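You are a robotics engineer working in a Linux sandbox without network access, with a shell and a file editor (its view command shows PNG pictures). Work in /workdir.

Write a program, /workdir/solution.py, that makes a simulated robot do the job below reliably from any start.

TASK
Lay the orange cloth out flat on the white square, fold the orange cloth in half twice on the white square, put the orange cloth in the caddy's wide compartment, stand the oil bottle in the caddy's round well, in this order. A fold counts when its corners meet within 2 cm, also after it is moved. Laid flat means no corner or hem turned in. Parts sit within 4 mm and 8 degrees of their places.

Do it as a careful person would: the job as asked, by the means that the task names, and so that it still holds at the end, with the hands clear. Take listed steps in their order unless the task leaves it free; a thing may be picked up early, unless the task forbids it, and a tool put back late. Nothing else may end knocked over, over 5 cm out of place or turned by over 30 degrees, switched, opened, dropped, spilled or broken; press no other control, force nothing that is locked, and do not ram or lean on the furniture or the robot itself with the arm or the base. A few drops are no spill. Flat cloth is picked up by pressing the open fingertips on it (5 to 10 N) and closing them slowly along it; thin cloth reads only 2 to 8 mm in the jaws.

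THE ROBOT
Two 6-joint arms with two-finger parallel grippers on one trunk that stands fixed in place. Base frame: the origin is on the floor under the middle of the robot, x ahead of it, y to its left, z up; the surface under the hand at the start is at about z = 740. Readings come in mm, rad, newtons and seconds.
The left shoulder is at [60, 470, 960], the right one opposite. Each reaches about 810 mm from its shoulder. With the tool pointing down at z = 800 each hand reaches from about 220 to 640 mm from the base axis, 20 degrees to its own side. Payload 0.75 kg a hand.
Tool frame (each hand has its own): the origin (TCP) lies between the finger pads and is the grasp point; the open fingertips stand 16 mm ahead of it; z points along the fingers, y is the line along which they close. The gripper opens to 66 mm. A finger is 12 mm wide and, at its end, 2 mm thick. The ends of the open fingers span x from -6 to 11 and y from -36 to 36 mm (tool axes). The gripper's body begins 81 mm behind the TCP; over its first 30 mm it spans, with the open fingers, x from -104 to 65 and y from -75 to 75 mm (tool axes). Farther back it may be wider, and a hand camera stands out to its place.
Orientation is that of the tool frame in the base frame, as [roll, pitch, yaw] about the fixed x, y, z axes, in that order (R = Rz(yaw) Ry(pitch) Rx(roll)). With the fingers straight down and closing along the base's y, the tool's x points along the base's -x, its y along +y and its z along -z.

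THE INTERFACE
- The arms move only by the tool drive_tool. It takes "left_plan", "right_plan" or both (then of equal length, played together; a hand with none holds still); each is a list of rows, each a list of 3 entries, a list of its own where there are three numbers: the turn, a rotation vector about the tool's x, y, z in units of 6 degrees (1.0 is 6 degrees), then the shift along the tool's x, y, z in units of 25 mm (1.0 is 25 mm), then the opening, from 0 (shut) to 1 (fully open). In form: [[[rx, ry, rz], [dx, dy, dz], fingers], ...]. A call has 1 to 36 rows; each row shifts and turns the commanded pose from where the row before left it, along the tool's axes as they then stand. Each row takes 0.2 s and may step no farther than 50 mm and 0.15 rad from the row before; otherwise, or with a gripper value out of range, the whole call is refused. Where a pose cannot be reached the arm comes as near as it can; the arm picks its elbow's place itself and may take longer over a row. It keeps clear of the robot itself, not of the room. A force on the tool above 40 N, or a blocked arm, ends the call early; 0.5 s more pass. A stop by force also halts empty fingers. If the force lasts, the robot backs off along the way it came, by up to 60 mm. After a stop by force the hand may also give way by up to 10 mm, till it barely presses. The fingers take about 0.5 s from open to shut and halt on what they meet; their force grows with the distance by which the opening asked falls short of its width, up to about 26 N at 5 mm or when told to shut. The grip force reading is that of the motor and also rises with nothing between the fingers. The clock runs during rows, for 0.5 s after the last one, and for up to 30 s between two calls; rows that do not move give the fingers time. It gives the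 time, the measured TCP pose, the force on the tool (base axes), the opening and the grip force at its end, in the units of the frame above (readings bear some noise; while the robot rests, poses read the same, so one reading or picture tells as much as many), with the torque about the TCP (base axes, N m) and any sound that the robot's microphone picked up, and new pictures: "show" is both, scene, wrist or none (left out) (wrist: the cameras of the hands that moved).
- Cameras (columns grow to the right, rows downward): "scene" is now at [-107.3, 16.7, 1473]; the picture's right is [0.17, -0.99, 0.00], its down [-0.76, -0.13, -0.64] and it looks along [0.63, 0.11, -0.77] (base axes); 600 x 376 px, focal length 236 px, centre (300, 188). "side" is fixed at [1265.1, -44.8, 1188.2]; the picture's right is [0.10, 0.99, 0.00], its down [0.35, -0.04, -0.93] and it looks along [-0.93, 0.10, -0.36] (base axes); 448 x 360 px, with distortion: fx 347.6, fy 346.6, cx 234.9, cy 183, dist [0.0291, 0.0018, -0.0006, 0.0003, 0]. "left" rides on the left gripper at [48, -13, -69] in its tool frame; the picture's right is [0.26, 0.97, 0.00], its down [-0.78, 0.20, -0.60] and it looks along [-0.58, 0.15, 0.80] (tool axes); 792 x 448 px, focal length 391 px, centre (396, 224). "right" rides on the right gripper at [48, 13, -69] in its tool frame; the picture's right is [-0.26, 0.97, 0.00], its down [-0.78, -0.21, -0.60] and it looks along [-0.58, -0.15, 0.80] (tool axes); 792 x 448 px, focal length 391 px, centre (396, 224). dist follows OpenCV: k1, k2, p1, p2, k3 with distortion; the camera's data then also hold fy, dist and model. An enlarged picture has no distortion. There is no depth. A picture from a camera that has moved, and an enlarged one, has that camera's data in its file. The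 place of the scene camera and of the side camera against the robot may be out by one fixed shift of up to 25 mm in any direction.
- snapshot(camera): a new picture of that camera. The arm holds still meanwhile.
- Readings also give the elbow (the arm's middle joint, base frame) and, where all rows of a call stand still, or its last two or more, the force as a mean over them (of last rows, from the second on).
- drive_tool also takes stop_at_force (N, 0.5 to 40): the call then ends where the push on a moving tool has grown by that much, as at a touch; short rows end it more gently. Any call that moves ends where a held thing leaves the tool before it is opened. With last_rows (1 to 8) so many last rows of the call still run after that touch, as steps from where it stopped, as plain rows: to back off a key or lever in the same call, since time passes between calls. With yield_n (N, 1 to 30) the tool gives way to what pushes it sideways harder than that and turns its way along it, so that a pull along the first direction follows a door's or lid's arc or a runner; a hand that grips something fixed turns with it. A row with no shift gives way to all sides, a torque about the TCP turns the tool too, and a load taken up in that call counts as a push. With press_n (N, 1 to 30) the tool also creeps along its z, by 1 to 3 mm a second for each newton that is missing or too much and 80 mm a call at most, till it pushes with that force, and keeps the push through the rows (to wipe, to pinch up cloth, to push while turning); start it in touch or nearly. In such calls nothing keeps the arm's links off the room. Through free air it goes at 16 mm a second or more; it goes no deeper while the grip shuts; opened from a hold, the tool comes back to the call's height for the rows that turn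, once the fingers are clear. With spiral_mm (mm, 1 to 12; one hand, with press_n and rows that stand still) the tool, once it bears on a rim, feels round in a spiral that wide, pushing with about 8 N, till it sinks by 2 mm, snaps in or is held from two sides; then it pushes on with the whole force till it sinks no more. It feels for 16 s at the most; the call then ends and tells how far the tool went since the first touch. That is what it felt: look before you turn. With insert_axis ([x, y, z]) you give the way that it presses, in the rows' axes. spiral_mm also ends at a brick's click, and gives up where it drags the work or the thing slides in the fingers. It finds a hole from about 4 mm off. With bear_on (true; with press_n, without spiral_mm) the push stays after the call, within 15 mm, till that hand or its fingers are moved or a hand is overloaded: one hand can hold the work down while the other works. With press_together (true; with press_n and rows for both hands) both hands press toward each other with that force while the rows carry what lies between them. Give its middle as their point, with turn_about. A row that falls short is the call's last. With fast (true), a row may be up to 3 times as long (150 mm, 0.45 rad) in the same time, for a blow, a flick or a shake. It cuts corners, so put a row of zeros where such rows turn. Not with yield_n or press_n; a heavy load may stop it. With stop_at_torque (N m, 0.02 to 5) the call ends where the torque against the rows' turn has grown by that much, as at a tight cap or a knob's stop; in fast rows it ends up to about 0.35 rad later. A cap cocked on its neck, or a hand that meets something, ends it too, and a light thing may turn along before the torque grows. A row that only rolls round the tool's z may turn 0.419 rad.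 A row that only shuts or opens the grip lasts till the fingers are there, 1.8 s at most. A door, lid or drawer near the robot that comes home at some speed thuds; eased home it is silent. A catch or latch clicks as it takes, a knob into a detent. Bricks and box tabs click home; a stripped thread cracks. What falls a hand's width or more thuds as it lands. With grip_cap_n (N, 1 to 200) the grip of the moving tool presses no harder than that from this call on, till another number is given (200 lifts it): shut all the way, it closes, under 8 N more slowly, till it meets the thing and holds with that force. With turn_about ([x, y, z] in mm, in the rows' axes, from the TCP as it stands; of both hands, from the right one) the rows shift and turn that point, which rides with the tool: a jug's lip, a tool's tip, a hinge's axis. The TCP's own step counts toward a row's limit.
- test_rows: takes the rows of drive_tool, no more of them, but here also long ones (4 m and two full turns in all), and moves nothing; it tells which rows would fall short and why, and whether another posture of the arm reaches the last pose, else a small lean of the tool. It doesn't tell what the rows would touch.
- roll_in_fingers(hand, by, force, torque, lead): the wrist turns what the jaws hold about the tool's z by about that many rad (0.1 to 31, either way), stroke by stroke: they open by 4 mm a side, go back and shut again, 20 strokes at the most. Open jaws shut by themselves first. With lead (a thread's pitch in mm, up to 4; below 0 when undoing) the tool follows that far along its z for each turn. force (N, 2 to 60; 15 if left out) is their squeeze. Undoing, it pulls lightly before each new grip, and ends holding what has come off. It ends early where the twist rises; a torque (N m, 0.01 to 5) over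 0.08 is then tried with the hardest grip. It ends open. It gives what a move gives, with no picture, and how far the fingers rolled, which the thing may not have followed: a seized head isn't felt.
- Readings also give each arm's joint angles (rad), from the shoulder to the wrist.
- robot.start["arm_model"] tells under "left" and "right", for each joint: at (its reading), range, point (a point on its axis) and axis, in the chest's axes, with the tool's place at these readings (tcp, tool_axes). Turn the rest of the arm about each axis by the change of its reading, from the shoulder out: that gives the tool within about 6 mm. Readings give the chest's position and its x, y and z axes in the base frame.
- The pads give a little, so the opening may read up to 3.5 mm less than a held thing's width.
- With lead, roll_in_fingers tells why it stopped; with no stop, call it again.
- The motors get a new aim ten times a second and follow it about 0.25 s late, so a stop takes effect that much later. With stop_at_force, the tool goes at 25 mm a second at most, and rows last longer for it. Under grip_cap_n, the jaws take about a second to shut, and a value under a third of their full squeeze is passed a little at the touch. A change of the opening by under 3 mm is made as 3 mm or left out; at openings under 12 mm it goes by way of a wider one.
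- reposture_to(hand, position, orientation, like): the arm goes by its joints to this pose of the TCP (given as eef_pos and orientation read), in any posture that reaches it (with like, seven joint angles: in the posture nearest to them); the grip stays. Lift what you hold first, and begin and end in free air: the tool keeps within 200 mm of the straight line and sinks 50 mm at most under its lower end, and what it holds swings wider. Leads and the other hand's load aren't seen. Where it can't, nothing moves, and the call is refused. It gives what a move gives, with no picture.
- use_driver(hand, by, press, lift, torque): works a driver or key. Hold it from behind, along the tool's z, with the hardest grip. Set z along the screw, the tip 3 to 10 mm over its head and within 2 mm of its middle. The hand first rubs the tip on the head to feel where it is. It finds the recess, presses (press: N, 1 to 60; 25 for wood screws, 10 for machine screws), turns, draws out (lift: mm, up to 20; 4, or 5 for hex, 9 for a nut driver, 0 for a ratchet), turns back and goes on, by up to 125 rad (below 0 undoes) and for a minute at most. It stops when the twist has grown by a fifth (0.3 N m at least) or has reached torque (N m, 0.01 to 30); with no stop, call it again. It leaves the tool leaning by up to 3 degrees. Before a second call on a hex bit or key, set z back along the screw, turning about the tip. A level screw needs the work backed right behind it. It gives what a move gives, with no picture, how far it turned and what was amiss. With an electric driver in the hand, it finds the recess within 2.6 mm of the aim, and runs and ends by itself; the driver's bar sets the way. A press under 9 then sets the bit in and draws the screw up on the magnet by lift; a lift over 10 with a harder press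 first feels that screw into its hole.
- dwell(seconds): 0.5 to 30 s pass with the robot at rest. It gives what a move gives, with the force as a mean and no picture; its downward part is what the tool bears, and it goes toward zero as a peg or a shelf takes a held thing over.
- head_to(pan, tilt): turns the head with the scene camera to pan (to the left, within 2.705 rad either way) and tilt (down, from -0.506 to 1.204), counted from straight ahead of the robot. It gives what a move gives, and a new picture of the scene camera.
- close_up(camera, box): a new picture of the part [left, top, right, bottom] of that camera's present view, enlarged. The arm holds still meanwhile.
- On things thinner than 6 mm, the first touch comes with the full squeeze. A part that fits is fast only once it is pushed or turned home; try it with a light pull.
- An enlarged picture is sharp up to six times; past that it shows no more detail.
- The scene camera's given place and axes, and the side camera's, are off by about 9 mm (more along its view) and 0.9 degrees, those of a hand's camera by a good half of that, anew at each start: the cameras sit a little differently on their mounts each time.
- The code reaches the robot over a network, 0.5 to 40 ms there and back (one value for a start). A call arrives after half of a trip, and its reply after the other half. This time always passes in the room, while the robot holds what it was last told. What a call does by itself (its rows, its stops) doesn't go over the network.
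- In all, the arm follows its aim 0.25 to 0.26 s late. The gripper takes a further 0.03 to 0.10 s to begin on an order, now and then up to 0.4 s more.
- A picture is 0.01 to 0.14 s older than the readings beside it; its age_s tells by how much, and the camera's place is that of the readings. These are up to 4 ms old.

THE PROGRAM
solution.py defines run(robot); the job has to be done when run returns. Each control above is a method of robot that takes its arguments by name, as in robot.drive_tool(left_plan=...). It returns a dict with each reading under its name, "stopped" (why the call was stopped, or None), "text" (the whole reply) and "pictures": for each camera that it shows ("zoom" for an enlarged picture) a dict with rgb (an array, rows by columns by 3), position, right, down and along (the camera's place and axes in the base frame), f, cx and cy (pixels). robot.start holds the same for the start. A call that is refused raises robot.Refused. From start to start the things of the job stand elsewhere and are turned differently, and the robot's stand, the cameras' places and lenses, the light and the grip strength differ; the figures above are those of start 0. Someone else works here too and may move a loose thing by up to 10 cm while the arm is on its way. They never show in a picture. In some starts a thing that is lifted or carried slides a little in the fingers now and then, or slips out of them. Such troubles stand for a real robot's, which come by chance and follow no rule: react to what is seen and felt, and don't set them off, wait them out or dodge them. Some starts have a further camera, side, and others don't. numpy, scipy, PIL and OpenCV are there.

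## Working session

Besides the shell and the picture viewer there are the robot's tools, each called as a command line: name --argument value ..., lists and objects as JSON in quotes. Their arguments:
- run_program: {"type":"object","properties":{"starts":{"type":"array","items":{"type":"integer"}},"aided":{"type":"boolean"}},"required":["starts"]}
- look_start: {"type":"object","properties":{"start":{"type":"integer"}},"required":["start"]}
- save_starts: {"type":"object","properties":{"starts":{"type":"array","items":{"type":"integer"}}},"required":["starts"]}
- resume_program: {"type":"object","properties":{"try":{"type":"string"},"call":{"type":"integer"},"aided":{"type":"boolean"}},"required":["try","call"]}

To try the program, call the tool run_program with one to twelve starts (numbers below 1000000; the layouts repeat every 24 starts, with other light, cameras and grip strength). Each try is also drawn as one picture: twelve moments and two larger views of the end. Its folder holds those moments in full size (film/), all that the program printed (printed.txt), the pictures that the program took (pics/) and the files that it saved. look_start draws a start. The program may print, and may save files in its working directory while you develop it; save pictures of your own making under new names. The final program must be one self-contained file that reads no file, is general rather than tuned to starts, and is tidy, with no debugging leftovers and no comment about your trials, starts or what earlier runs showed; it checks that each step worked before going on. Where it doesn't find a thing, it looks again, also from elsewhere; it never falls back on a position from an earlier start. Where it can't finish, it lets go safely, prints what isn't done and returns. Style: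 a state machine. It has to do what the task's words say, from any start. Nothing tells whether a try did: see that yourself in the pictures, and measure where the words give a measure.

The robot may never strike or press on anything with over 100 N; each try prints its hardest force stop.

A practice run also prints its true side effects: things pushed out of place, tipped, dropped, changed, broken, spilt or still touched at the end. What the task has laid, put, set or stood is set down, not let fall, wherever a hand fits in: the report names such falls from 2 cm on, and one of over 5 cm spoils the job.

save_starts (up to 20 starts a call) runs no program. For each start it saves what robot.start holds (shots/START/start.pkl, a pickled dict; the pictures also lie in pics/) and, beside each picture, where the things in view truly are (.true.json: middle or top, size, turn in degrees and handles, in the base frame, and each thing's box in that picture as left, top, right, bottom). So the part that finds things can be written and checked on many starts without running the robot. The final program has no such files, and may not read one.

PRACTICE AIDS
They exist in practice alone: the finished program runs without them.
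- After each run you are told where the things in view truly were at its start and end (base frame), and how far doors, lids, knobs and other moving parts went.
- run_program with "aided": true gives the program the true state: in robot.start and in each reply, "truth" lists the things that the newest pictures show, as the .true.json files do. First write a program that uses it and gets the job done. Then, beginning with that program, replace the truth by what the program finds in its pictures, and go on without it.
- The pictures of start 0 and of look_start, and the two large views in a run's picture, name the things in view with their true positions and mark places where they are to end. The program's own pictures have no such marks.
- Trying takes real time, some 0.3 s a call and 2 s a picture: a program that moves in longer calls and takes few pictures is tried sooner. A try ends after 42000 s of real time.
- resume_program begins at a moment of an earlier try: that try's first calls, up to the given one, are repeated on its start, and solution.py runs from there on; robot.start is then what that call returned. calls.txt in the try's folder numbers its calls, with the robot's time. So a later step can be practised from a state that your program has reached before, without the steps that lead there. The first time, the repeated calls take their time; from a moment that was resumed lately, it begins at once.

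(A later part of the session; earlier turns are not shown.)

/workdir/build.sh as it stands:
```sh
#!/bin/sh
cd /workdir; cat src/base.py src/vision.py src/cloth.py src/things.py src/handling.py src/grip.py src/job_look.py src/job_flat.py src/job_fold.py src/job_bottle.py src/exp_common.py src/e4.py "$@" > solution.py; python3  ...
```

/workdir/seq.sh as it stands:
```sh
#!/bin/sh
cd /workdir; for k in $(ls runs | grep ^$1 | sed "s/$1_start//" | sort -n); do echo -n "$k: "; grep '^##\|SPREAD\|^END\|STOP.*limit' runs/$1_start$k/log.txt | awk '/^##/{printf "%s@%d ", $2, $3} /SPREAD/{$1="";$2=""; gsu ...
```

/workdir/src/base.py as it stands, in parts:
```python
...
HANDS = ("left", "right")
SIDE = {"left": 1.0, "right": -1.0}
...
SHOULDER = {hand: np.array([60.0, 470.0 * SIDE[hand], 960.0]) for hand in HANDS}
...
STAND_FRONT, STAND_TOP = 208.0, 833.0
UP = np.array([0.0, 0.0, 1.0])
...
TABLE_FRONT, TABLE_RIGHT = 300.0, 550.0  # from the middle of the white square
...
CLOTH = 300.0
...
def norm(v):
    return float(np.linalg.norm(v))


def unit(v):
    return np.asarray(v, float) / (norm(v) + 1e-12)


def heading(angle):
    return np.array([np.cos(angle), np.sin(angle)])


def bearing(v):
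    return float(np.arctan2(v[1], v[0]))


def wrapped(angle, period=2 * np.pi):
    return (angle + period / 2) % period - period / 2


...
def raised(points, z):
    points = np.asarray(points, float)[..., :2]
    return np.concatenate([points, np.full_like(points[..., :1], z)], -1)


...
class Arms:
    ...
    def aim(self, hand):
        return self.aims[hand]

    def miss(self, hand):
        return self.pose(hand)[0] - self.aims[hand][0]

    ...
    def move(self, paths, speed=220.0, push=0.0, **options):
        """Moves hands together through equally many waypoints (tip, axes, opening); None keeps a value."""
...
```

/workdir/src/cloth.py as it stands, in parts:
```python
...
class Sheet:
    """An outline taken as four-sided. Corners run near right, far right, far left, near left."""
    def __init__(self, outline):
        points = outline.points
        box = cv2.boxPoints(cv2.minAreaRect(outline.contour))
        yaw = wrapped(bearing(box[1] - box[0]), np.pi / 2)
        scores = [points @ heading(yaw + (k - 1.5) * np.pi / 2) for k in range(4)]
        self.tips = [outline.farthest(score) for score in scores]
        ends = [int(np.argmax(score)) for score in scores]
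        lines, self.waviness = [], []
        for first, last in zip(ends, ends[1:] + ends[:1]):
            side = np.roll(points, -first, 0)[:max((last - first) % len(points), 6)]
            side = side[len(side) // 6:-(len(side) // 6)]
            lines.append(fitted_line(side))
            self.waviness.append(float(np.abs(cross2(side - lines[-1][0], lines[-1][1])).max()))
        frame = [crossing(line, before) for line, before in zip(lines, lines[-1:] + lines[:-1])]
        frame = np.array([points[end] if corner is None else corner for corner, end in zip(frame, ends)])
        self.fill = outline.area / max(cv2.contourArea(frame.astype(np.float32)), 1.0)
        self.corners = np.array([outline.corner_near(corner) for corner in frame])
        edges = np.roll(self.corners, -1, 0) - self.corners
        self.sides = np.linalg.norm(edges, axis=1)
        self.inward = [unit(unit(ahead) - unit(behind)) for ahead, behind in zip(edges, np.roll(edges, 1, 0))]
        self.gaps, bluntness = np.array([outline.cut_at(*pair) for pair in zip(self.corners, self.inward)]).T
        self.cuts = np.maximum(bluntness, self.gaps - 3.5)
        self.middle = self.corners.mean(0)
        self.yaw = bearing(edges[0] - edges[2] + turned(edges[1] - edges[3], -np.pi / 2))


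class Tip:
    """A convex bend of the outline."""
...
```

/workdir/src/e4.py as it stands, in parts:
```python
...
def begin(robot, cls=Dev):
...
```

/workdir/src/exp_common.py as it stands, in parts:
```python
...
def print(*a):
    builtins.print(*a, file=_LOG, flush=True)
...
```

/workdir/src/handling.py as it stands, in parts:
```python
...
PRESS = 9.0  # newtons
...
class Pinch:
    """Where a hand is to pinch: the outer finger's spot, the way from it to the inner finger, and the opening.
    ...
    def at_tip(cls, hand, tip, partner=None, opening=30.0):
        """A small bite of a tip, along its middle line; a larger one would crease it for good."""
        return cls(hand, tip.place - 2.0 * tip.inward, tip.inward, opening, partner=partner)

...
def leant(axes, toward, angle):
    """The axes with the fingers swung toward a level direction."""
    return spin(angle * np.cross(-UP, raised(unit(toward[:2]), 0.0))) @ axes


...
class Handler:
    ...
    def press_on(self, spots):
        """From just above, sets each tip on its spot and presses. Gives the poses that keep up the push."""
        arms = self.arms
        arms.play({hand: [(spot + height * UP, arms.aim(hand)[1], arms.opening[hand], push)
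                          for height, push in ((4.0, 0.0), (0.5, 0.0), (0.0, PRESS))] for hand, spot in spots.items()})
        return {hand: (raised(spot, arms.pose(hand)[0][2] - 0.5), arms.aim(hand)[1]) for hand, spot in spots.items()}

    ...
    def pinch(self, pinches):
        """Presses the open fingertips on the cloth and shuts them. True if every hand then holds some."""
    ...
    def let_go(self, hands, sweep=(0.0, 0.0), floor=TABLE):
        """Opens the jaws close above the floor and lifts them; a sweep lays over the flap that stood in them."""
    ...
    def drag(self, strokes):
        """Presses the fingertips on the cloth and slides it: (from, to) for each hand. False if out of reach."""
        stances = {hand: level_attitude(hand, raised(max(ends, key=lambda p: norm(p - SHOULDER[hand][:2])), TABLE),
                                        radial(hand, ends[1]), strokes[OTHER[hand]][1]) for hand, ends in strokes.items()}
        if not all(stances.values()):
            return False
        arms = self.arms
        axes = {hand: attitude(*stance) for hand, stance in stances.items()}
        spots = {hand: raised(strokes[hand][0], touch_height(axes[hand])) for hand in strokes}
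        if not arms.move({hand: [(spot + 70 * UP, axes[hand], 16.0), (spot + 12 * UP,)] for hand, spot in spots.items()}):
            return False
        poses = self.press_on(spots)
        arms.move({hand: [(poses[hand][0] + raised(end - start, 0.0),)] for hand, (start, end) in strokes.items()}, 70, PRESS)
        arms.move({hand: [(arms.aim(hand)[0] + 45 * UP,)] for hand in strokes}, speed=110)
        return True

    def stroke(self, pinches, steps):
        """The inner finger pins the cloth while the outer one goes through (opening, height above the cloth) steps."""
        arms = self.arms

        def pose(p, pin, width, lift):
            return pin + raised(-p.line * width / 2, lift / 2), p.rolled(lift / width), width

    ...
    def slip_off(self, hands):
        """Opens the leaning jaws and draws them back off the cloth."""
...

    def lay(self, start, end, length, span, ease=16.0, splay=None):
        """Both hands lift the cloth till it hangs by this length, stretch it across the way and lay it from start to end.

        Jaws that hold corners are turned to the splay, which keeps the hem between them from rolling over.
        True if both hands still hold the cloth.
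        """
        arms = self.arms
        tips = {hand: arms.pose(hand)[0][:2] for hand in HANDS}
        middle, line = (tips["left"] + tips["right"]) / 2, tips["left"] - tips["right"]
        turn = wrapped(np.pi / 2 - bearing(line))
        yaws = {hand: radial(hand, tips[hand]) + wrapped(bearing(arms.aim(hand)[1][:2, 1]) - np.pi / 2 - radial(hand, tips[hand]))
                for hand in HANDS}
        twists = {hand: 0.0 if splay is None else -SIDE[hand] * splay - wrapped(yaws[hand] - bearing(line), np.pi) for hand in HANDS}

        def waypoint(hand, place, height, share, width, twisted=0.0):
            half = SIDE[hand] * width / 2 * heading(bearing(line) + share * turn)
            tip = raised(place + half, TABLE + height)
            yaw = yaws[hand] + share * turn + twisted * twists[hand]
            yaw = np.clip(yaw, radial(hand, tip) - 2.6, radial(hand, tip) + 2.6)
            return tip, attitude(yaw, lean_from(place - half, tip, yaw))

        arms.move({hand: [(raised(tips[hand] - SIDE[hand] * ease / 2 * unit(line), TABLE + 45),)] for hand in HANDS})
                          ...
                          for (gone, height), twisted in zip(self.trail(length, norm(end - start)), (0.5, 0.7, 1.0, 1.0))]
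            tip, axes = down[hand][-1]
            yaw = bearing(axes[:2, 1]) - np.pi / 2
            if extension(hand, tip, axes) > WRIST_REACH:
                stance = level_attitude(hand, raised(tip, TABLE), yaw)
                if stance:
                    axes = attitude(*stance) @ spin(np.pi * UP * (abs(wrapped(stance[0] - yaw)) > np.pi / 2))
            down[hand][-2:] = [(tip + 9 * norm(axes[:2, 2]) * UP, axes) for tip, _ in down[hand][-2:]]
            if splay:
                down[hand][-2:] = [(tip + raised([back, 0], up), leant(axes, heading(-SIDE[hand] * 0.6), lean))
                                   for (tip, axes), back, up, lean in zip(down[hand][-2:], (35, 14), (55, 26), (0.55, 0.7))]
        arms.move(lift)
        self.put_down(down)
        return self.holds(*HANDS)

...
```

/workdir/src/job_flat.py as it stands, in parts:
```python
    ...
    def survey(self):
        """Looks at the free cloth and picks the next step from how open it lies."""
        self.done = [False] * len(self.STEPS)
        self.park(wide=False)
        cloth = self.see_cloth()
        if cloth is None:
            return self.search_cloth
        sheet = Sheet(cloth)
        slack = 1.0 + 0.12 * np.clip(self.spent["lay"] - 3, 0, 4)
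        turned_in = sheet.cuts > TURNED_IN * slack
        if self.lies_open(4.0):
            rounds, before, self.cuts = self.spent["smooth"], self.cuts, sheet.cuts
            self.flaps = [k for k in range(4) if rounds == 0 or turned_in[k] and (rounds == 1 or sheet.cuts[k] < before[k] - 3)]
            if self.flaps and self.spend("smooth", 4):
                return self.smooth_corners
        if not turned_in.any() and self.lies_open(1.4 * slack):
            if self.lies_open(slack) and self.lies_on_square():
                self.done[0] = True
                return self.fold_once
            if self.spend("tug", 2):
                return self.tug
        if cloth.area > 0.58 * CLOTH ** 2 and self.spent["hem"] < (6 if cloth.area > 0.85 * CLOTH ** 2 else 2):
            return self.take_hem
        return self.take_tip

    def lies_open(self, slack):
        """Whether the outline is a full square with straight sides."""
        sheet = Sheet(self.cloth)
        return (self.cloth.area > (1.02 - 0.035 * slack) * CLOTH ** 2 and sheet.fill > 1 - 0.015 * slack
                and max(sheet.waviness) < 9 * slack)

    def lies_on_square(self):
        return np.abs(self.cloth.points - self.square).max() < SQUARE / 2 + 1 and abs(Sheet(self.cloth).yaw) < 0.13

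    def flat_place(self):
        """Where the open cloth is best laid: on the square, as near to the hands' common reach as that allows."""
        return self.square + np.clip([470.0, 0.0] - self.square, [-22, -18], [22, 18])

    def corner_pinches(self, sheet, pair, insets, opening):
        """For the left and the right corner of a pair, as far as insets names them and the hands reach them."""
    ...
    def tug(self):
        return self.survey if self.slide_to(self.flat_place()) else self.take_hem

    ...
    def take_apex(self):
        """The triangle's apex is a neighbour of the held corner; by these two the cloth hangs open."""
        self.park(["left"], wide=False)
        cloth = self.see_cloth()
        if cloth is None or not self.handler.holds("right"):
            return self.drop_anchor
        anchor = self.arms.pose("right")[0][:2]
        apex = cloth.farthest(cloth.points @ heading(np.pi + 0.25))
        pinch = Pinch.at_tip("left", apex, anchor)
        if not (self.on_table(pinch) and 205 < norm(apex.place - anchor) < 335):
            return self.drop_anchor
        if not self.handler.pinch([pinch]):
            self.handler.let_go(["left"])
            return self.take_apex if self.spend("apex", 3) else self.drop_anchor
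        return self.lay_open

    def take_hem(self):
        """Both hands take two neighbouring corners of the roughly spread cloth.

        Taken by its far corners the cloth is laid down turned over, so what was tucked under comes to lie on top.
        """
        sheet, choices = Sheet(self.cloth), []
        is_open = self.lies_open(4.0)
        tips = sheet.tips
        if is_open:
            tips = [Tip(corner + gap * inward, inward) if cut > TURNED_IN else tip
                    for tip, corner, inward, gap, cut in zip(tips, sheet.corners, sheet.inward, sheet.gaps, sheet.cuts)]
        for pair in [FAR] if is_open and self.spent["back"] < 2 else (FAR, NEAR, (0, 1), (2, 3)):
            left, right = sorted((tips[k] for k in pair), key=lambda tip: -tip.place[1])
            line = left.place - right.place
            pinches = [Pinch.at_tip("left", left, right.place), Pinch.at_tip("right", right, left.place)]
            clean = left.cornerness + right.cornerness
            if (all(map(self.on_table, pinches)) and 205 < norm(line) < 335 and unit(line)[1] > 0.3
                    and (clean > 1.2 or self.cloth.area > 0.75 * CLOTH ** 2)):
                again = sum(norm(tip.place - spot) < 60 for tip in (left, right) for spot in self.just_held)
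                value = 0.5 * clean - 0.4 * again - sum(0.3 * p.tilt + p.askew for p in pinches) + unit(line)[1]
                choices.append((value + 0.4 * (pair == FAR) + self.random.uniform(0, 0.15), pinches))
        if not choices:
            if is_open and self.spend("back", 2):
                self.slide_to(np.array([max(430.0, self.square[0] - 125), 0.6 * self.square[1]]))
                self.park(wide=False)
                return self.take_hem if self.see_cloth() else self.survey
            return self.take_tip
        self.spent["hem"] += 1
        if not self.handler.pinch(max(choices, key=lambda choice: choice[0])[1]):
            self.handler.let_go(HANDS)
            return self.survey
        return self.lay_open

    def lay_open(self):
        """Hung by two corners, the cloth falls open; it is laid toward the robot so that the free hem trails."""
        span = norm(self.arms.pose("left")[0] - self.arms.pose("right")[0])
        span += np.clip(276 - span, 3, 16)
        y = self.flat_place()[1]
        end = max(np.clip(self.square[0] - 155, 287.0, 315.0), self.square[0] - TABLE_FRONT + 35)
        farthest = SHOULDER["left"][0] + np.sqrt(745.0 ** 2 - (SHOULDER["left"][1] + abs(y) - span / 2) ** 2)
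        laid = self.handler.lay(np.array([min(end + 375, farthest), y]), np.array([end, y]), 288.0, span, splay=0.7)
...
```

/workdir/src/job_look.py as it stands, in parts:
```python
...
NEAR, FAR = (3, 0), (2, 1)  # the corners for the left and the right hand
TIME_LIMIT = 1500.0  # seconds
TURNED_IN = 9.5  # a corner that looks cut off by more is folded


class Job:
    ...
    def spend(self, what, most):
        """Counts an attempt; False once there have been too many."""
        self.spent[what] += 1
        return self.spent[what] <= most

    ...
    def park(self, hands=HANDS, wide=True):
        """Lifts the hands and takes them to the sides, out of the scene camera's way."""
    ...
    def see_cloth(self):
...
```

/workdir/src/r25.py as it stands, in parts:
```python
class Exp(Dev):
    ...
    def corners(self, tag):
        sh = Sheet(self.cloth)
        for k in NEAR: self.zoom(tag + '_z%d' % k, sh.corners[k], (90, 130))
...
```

View /workdir/pics/m.png

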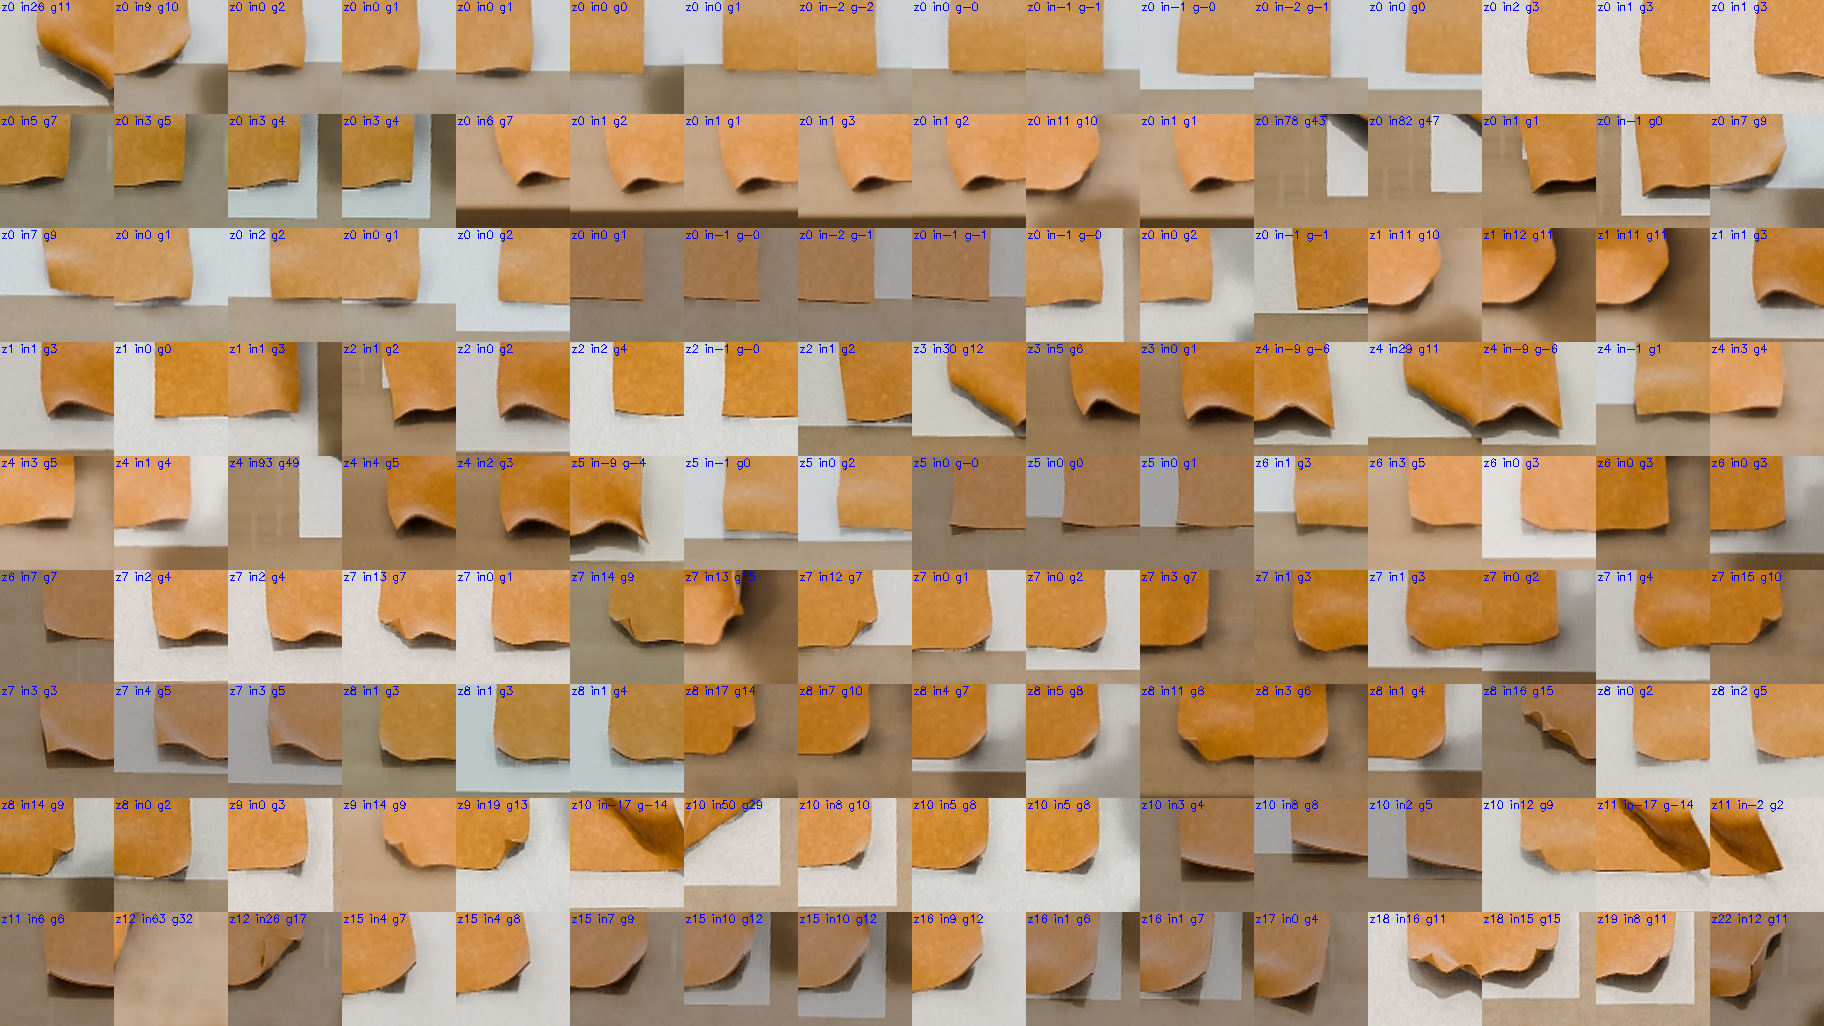

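```bash
cd /workdir && mkdir -p old/v7 && cp src/*.py old/v7/ && cat > ed.py <<'E'
def sub(f, a, b):
    s = open('/workdir/src/'+f).read(); assert s.count(a) == 1, (f, a, s.count(a)); open('/workdir/src/'+f, 'w').write(s.replace(a, b))
def cut(f, a, b, new=''):
    s = open('/workdir/src/'+f).read(); i = s.index(a); j = s.index(b, i) if b else len(s); open('/workdir/src/'+f, 'w').write(s[:i] + new + s[j:])
E
python3 - <<'E'
from ed import *
H='handling.py'
cut(H,'''        poses = self.press_on(spots)
        arms.move({hand: [(poses[hand][0] + raised(end - start''','''        arms.move({hand: [(arms.aim(hand)[0] + 45 * UP,)] for hand in strokes}''','''        poses = self.press_on(spots)
        lags = {hand: np.zeros(2) for hand in strokes}
        longest = max(norm(end - start) for start, end in strokes.values())
        for share in (min(1.0, 14.0 / longest), min(1.0, 30.0 / longest), 1.0):
            places = {hand: start + share * (end - start) for hand, (start, end) in strokes.items()}
            if not arms.move({hand: [(raised(places[hand] - lags[hand], poses[hand][0][2]),)] for hand in strokes}, 70, PRESS):
                break
            lags = {hand: np.clip(arms.miss(hand)[:2], -12, 12) for hand in strokes}
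''')
sub(H,'def lay(self, start, end, length, span, ease=16.0, splay=None):','def lay(self, start, end, length, span, ease=16.0, by_corners=False):')
sub(H,'''        Jaws that hold corners are turned to the splay, which keeps the hem between them from rolling over.
''','''        Jaws that hold corners turn with them, which keeps the hem between them from rolling over, and end leaning.
''')
sub(H,'''        twists = {hand: 0.0 if splay is None else -SIDE[hand] * splay - wrapped(yaws[hand] - bearing(line), np.pi) for hand in HANDS}
''','''        way = np.sign(end[0] - start[0])
        twists = {hand: by_corners * (0.7 * way * SIDE[hand] - wrapped(yaws[hand] - bearing(line), np.pi)) for hand in HANDS}
''')
cut(H,'            if splay:','        arms.move(lift)','''            if by_corners:
                inward = heading(-SIDE[hand] * (2.2 if way > 0 else 0.6))
                down[hand][-2:] = [(tip + raised([-way * back, 0], up), leant(axes, inward, lean))
                                   for (tip, axes), back, up, lean in zip(down[hand][-2:], (35, 14), (55, 26), (0.55, 0.7))]
''')
sub('cloth.py','''        self.gaps, bluntness''','''        self.skews = np.abs(np.sum(edges * np.roll(edges, 1, 0), 1)) / (self.sides * np.roll(self.sides, 1) + 1e-9)
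        self.gaps, bluntness''')
sub('job_look.py','''TURNED_IN = 9.5  # a corner that looks cut off by more is folded''','''TURNED_IN = 9.5  # a corner that looks cut off by more is folded
CURLED = 4.3  # a near corner that looks cut off by more points up''')
F='job_flat.py'
cut(F,'        sheet = Sheet(cloth)\n        slack','    def lies_on_square','''        sheet = Sheet(cloth)
        slack = 1.0 + 0.1 * np.clip(self.spent["lay"] - 4, 0, 4)
        turned_in = sheet.cuts > TURNED_IN * slack
        curled = [k for k in NEAR if sheet.cuts[k] > CURLED * slack ** 2]
        if self.lies_spread():
            rounds, before, self.cuts = self.spent["smooth"], self.cuts, sheet.cuts
            self.flaps = [k for k in range(4) if turned_in[k] and (rounds <= 1 or sheet.cuts[k] < before[k] - 3)
                          or rounds == 0 and (k in FAR or k in curled)]
            if self.flaps and self.spend("smooth", 4):
                return self.smooth_corners
        if not turned_in.any() and not curled and self.lies_open(1.4 * slack):
            if self.lies_open(slack) and self.lies_on_square():
                self.done[0] = True
                return self.fold_once
            if self.spend("tug", 2):
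                return self.tug
        if cloth.area > 0.58 * CLOTH ** 2 and self.spent["hem"] < (6 if cloth.area > 0.85 * CLOTH ** 2 else 3):
            return self.take_hem
        return self.take_tip

    def lies_spread(self):
        """Whether nothing but corners is turned in."""
        sheet = Sheet(self.cloth)
        return self.cloth.area > 0.93 * CLOTH ** 2 and sheet.fill > 0.94 and max(sheet.waviness) < 30

    def lies_open(self, slack):
        """Whether the outline is a full rectangle with straight sides."""
        sheet = Sheet(self.cloth)
        return (self.cloth.area > (1.02 - 0.035 * slack) * CLOTH ** 2 and sheet.fill > 1 - 0.015 * slack
                and max(sheet.waviness) < 9 * slack and abs(sheet.sides[0] - sheet.sides[2]) < 12 * slack)

''')
sub(F,'''            return self.take_apex if self.spend("apex", 3) else self.drop_anchor
        return self.lay_open
''','''            return self.take_apex if self.spend("apex", 3) else self.drop_anchor
        return self.lay_toward
''')
cut(F,'    def take_hem',None,'''    def take_hem(self):
        """Both hands take the two soundest neighbouring corners of the roughly spread cloth, to turn it over by them.

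        What was tucked under then lies on top. Corners that have been held stay curled up a little. That does no harm
        at the far hem, which is folded inside, so the last lay is one away from the robot, by the near corners.
        """
        sheet, choices = Sheet(self.cloth), []
        is_spread = self.lies_spread()
        tips = sheet.tips
        if is_spread:
            tips = [Tip(corner + gap * inward, inward) if cut > TURNED_IN else tip
                    for tip, corner, inward, gap, cut in zip(tips, sheet.corners, sheet.inward, sheet.gaps, sheet.cuts)]
        flaws = 6.0 * np.maximum(sheet.skews - 0.06, 0.0) + np.clip(sheet.cuts - TURNED_IN, 0.0, 9.0) / 3
        for pair, liking in ((NEAR, 0.7 * is_spread), (FAR, 0.0), ((2, 3), -0.4), ((0, 1), -0.4)):
            left, right = (tips[k] for k in pair)
            line = left.place - right.place
            pinches = [Pinch.at_tip("left", left, right.place), Pinch.at_tip("right", right, left.place)]
            clean = left.cornerness + right.cornerness
            if (all(map(self.on_table, pinches)) and 205 < norm(line) < 335 and unit(line)[1] > -0.25
                    and (clean > 1.2 or self.cloth.area > 0.75 * CLOTH ** 2)):
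                again = sum(norm(tip.place - spot) < 60 for tip in (left, right) for spot in self.just_held)
                value = liking - flaws[list(pair)].sum() - max(280 - norm(line), 0) / 20 - sum(0.2 * p.tilt + p.askew for p in pinches)
                if not is_spread:
                    value += 0.3 * clean - 0.2 * again + self.random.uniform(0, 0.4)
                choices.append((value, pair, pinches))
        if not choices:
            return self.take_tip
        self.spent["hem"] += 1
        _, pair, pinches = max(choices, key=lambda choice: choice[0])
        if not self.handler.pinch(pinches):
            self.handler.let_go(HANDS)
            return self.survey
        return self.lay_toward if pair == FAR else self.lay_away

    def held_span(self):
        """How far apart the hands have to be to stretch the hem between them."""
        span = norm(self.arms.pose("left")[0] - self.arms.pose("right")[0])
        return span + np.clip(276 - span, 3, 16)

    def farthest(self, reach):
        """How far ahead both hands get with the held hem, when each stays within this reach of its shoulder."""
        aside = SHOULDER["left"][1] + abs(self.flat_place()[1]) - self.held_span() / 2
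        return SHOULDER["left"][0] + np.sqrt(reach ** 2 - aside ** 2)

    def lay_toward(self):
        end = max(np.clip(self.square[0] - 155, 287.0, 315.0), self.square[0] - TABLE_FRONT + 35)
        return self.lay_open(min(end + 375, self.farthest(745.0)), end)

    def lay_away(self):
        nearest = max(STAND_FRONT + 30, self.square[0] - TABLE_FRONT - 20)
        end = min(max(self.flat_place()[0] + CLOTH / 2, nearest + 345), self.farthest(705.0))
        return self.lay_open(max(end - 375, nearest), end)

    def lay_open(self, start, end):
        """Hung by two corners, the cloth falls open; it is laid down so that the free hem trails."""
        y = self.flat_place()[1]
        laid = self.handler.lay(np.array([start, y]), np.array([end, y]), 288.0, self.held_span(), by_corners=True)
        self.just_held = [self.arms.pose(hand)[0][:2] for hand in HANDS]
        if laid:
            self.handler.slip_off(HANDS)
        else:
            self.handler.let_go(HANDS)
        self.spent["lay"] += 1
        self.spent["tug"] = self.spent["smooth"] = 0
        return self.survey
''')
E
sed -i 's/s\/lay_open@\[0-9\]\*\/LAY\/g/s\/lay_toward@[0-9]*\/TOW\/g; s\/lay_away@[0-9]*\/AWAY\/g/' seq.sh
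sed -n 60,100p sur/mock.py
cat > src/r38.py <<'E'
def run(robot):
    J = begin(robot, Dev); A = J.arms; J.tag='x'
    for pair in (NEAR, (2, 3), (0, 1)):
        J.park(wide=False); sh = Sheet(J.see_cloth()); l, r = (sh.tips[k] for k in pair)
        ps = [Pinch.at_tip("left", l, r.place), Pinch.at_tip("right", r, l.place)]
        if not all(map(J.on_table, ps)): print('NO', pair); continue
        print('PAIR', pair); J.handler.pinch(ps); J.lay_away()
    J.park(wide=False); J.see_cloth(); J.tug()
E
./build.sh src/r38.py; for s in 1 3 4 2 5; do timeout 500 python3 sur/mock.py $s flat | sort | uniq -c | tail -8; grep -h "PAIR\|NO\|CUT\|sheet" sur/log.txt log.txt /tmp/*/log.txt 2>/dev/null | cut -c1-200| tail -8; done
```

```text
                if w>=8 and m.held[h]: m.s.drop(h[0]); m.held[h]=False
                m.w[h]=w
            if text: break
            m.step(.2)
        m.step(.5)
        return m.reply({h:m.wrist(h) for h in plans} if show=='wrist' else None,text)
    def reposture_to(m,**k): return m.reply()
    def dwell(m,seconds): m.step(seconds); return m.reply()
    def head_to(m,pan,tilt): m.tilt=tilt; return m.reply({'scene':m.scene()})
    def snapshot(m,camera): return m.reply({camera:m.scene() if camera=='scene' else m.wrist(camera)})
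    def close_up(m,camera,box): return m.reply({'zoom':m.scene(box)})
if __name__=='__main__':
    import importlib.util
    seed=int(sys.argv[1]); d=f'/workdir/sur/out{seed}'; os.system(f'rm -rf {d}; mkdir -p {d}'); os.chdir(d)
    spec=importlib.util.spec_from_file_location('sol','/workdir/solution.py'); sol=importlib.util.module_from_spec(spec); spec.loader.exec_module(sol)
    m=Mock(seed,flat='flat' in sys.argv); m.flat='flat' in sys.argv
    def find_square(J): J.park(); J.eyes.turn_head(0,.85); J.square=m.S.copy(); return J.take_tip
    sol.joint_lag=lambda *a:np.zeros(6)
    def sc(J): J.well=m.S+[101.5,330]; return J.eyes.scene(raised(rectangle(m.S+[20,420],(520,560)),780))
    sol.Job.see_caddy=sc; sol.Job.find_square=find_square; sol.run(m); print('done',seed,m.t,m.calls)
      1 MOCK out of reach left [594. 124. 788.]
      1 MOCK out of reach right [ 594. -123.  788.]
      1 done 1 73.40000000000039 32
      1 done 3 72.20000000000037 32
      1 MOCK out of reach left [638. 122. 794.]
      1 MOCK out of reach left [639. 123. 794.]
      1 MOCK out of reach left [644. 133. 794.]
      1 done 4 76.20000000000043 32
      1 MOCK out of reach right [589. -38. 789.]
      1 done 2 31.799999999999944 16
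      1 MOCK out of reach left [590.  50. 793.]
      1 MOCK out of reach left [598.  58. 789.]
      1 MOCK out of reach left [602.  53. 777.]
      1 done 5 53.800000000000175 24
```

```bash
cd /workdir; ls; wc -l src/*.py | tail -80
```

```text
__pycache__
an1.py
an10.py
an11.py
an12.py
an13.py
an14.py
an15.py
an16.py
an17.py
an2.py
an28.py
an29.py
an3.py
an30.py
an31.py
an32.py
an33.py
an34.py
an35.py
an36.py
an37.py
an38.py
an39.py
an4.py
an40.py
an41.py
an42.py
an43.py
an44.py
an45.py
an5.py
an6.py
an7.py
an8.py
an9.py
build.sh
cm.py
ed.py
final.sh
fm.sh
fv.sh
lib.py
mk.sh
mont.py
ms.sh
old
pics
pz.py
runs
seq.sh
shots
sl.sh
solution.py
src
start0
sur
t1.py
t2.py
tips.pkl
v.sh
vz.py
zs.sh
   329 src/base.py
   179 src/cloth.py
    19 src/e1.py
    36 src/e2.py
    80 src/e3.py
   102 src/e4.py
    25 src/exp_common.py
    14 src/grip.py
   312 src/handling.py
   119 src/job_bottle.py
   260 src/job_flat.py
    86 src/job_fold.py
   161 src/job_look.py
     4 src/main.py
    51 src/r10.py
    33 src/r11.py
    22 src/r12.py
    19 src/r13.py
    33 src/r14.py
    11 src/r15.py
     7 src/r16.py
     2 src/r17.py
    21 src/r18.py
     2 src/r19.py
     2 src/r20.py
     7 src/r21.py
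     6 src/r22.py
    14 src/r23.py
    13 src/r24.py
    20 src/r25.py
    41 src/r26.py
    14 src/r27.py
    21 src/r28.py
     5 src/r29.py
    63 src/r3.py
    15 src/r30.py
     8 src/r31.py
     6 src/r32.py
     6 src/r33.py
    10 src/r34.py
    26 src/r35.py
    25 src/r36.py
    10 src/r37.py
     8 src/r38.py
    85 src/r4.py
    47 src/r5.py
    31 src/r6.py
    72 src/r7.py
    24 src/r8.py
    18 src/r9.py
   108 src/things.py
   231 src/vision.py
   141 src/x1.py
    11 src/x2.py
    49 src/x3.py
  3064 total
```

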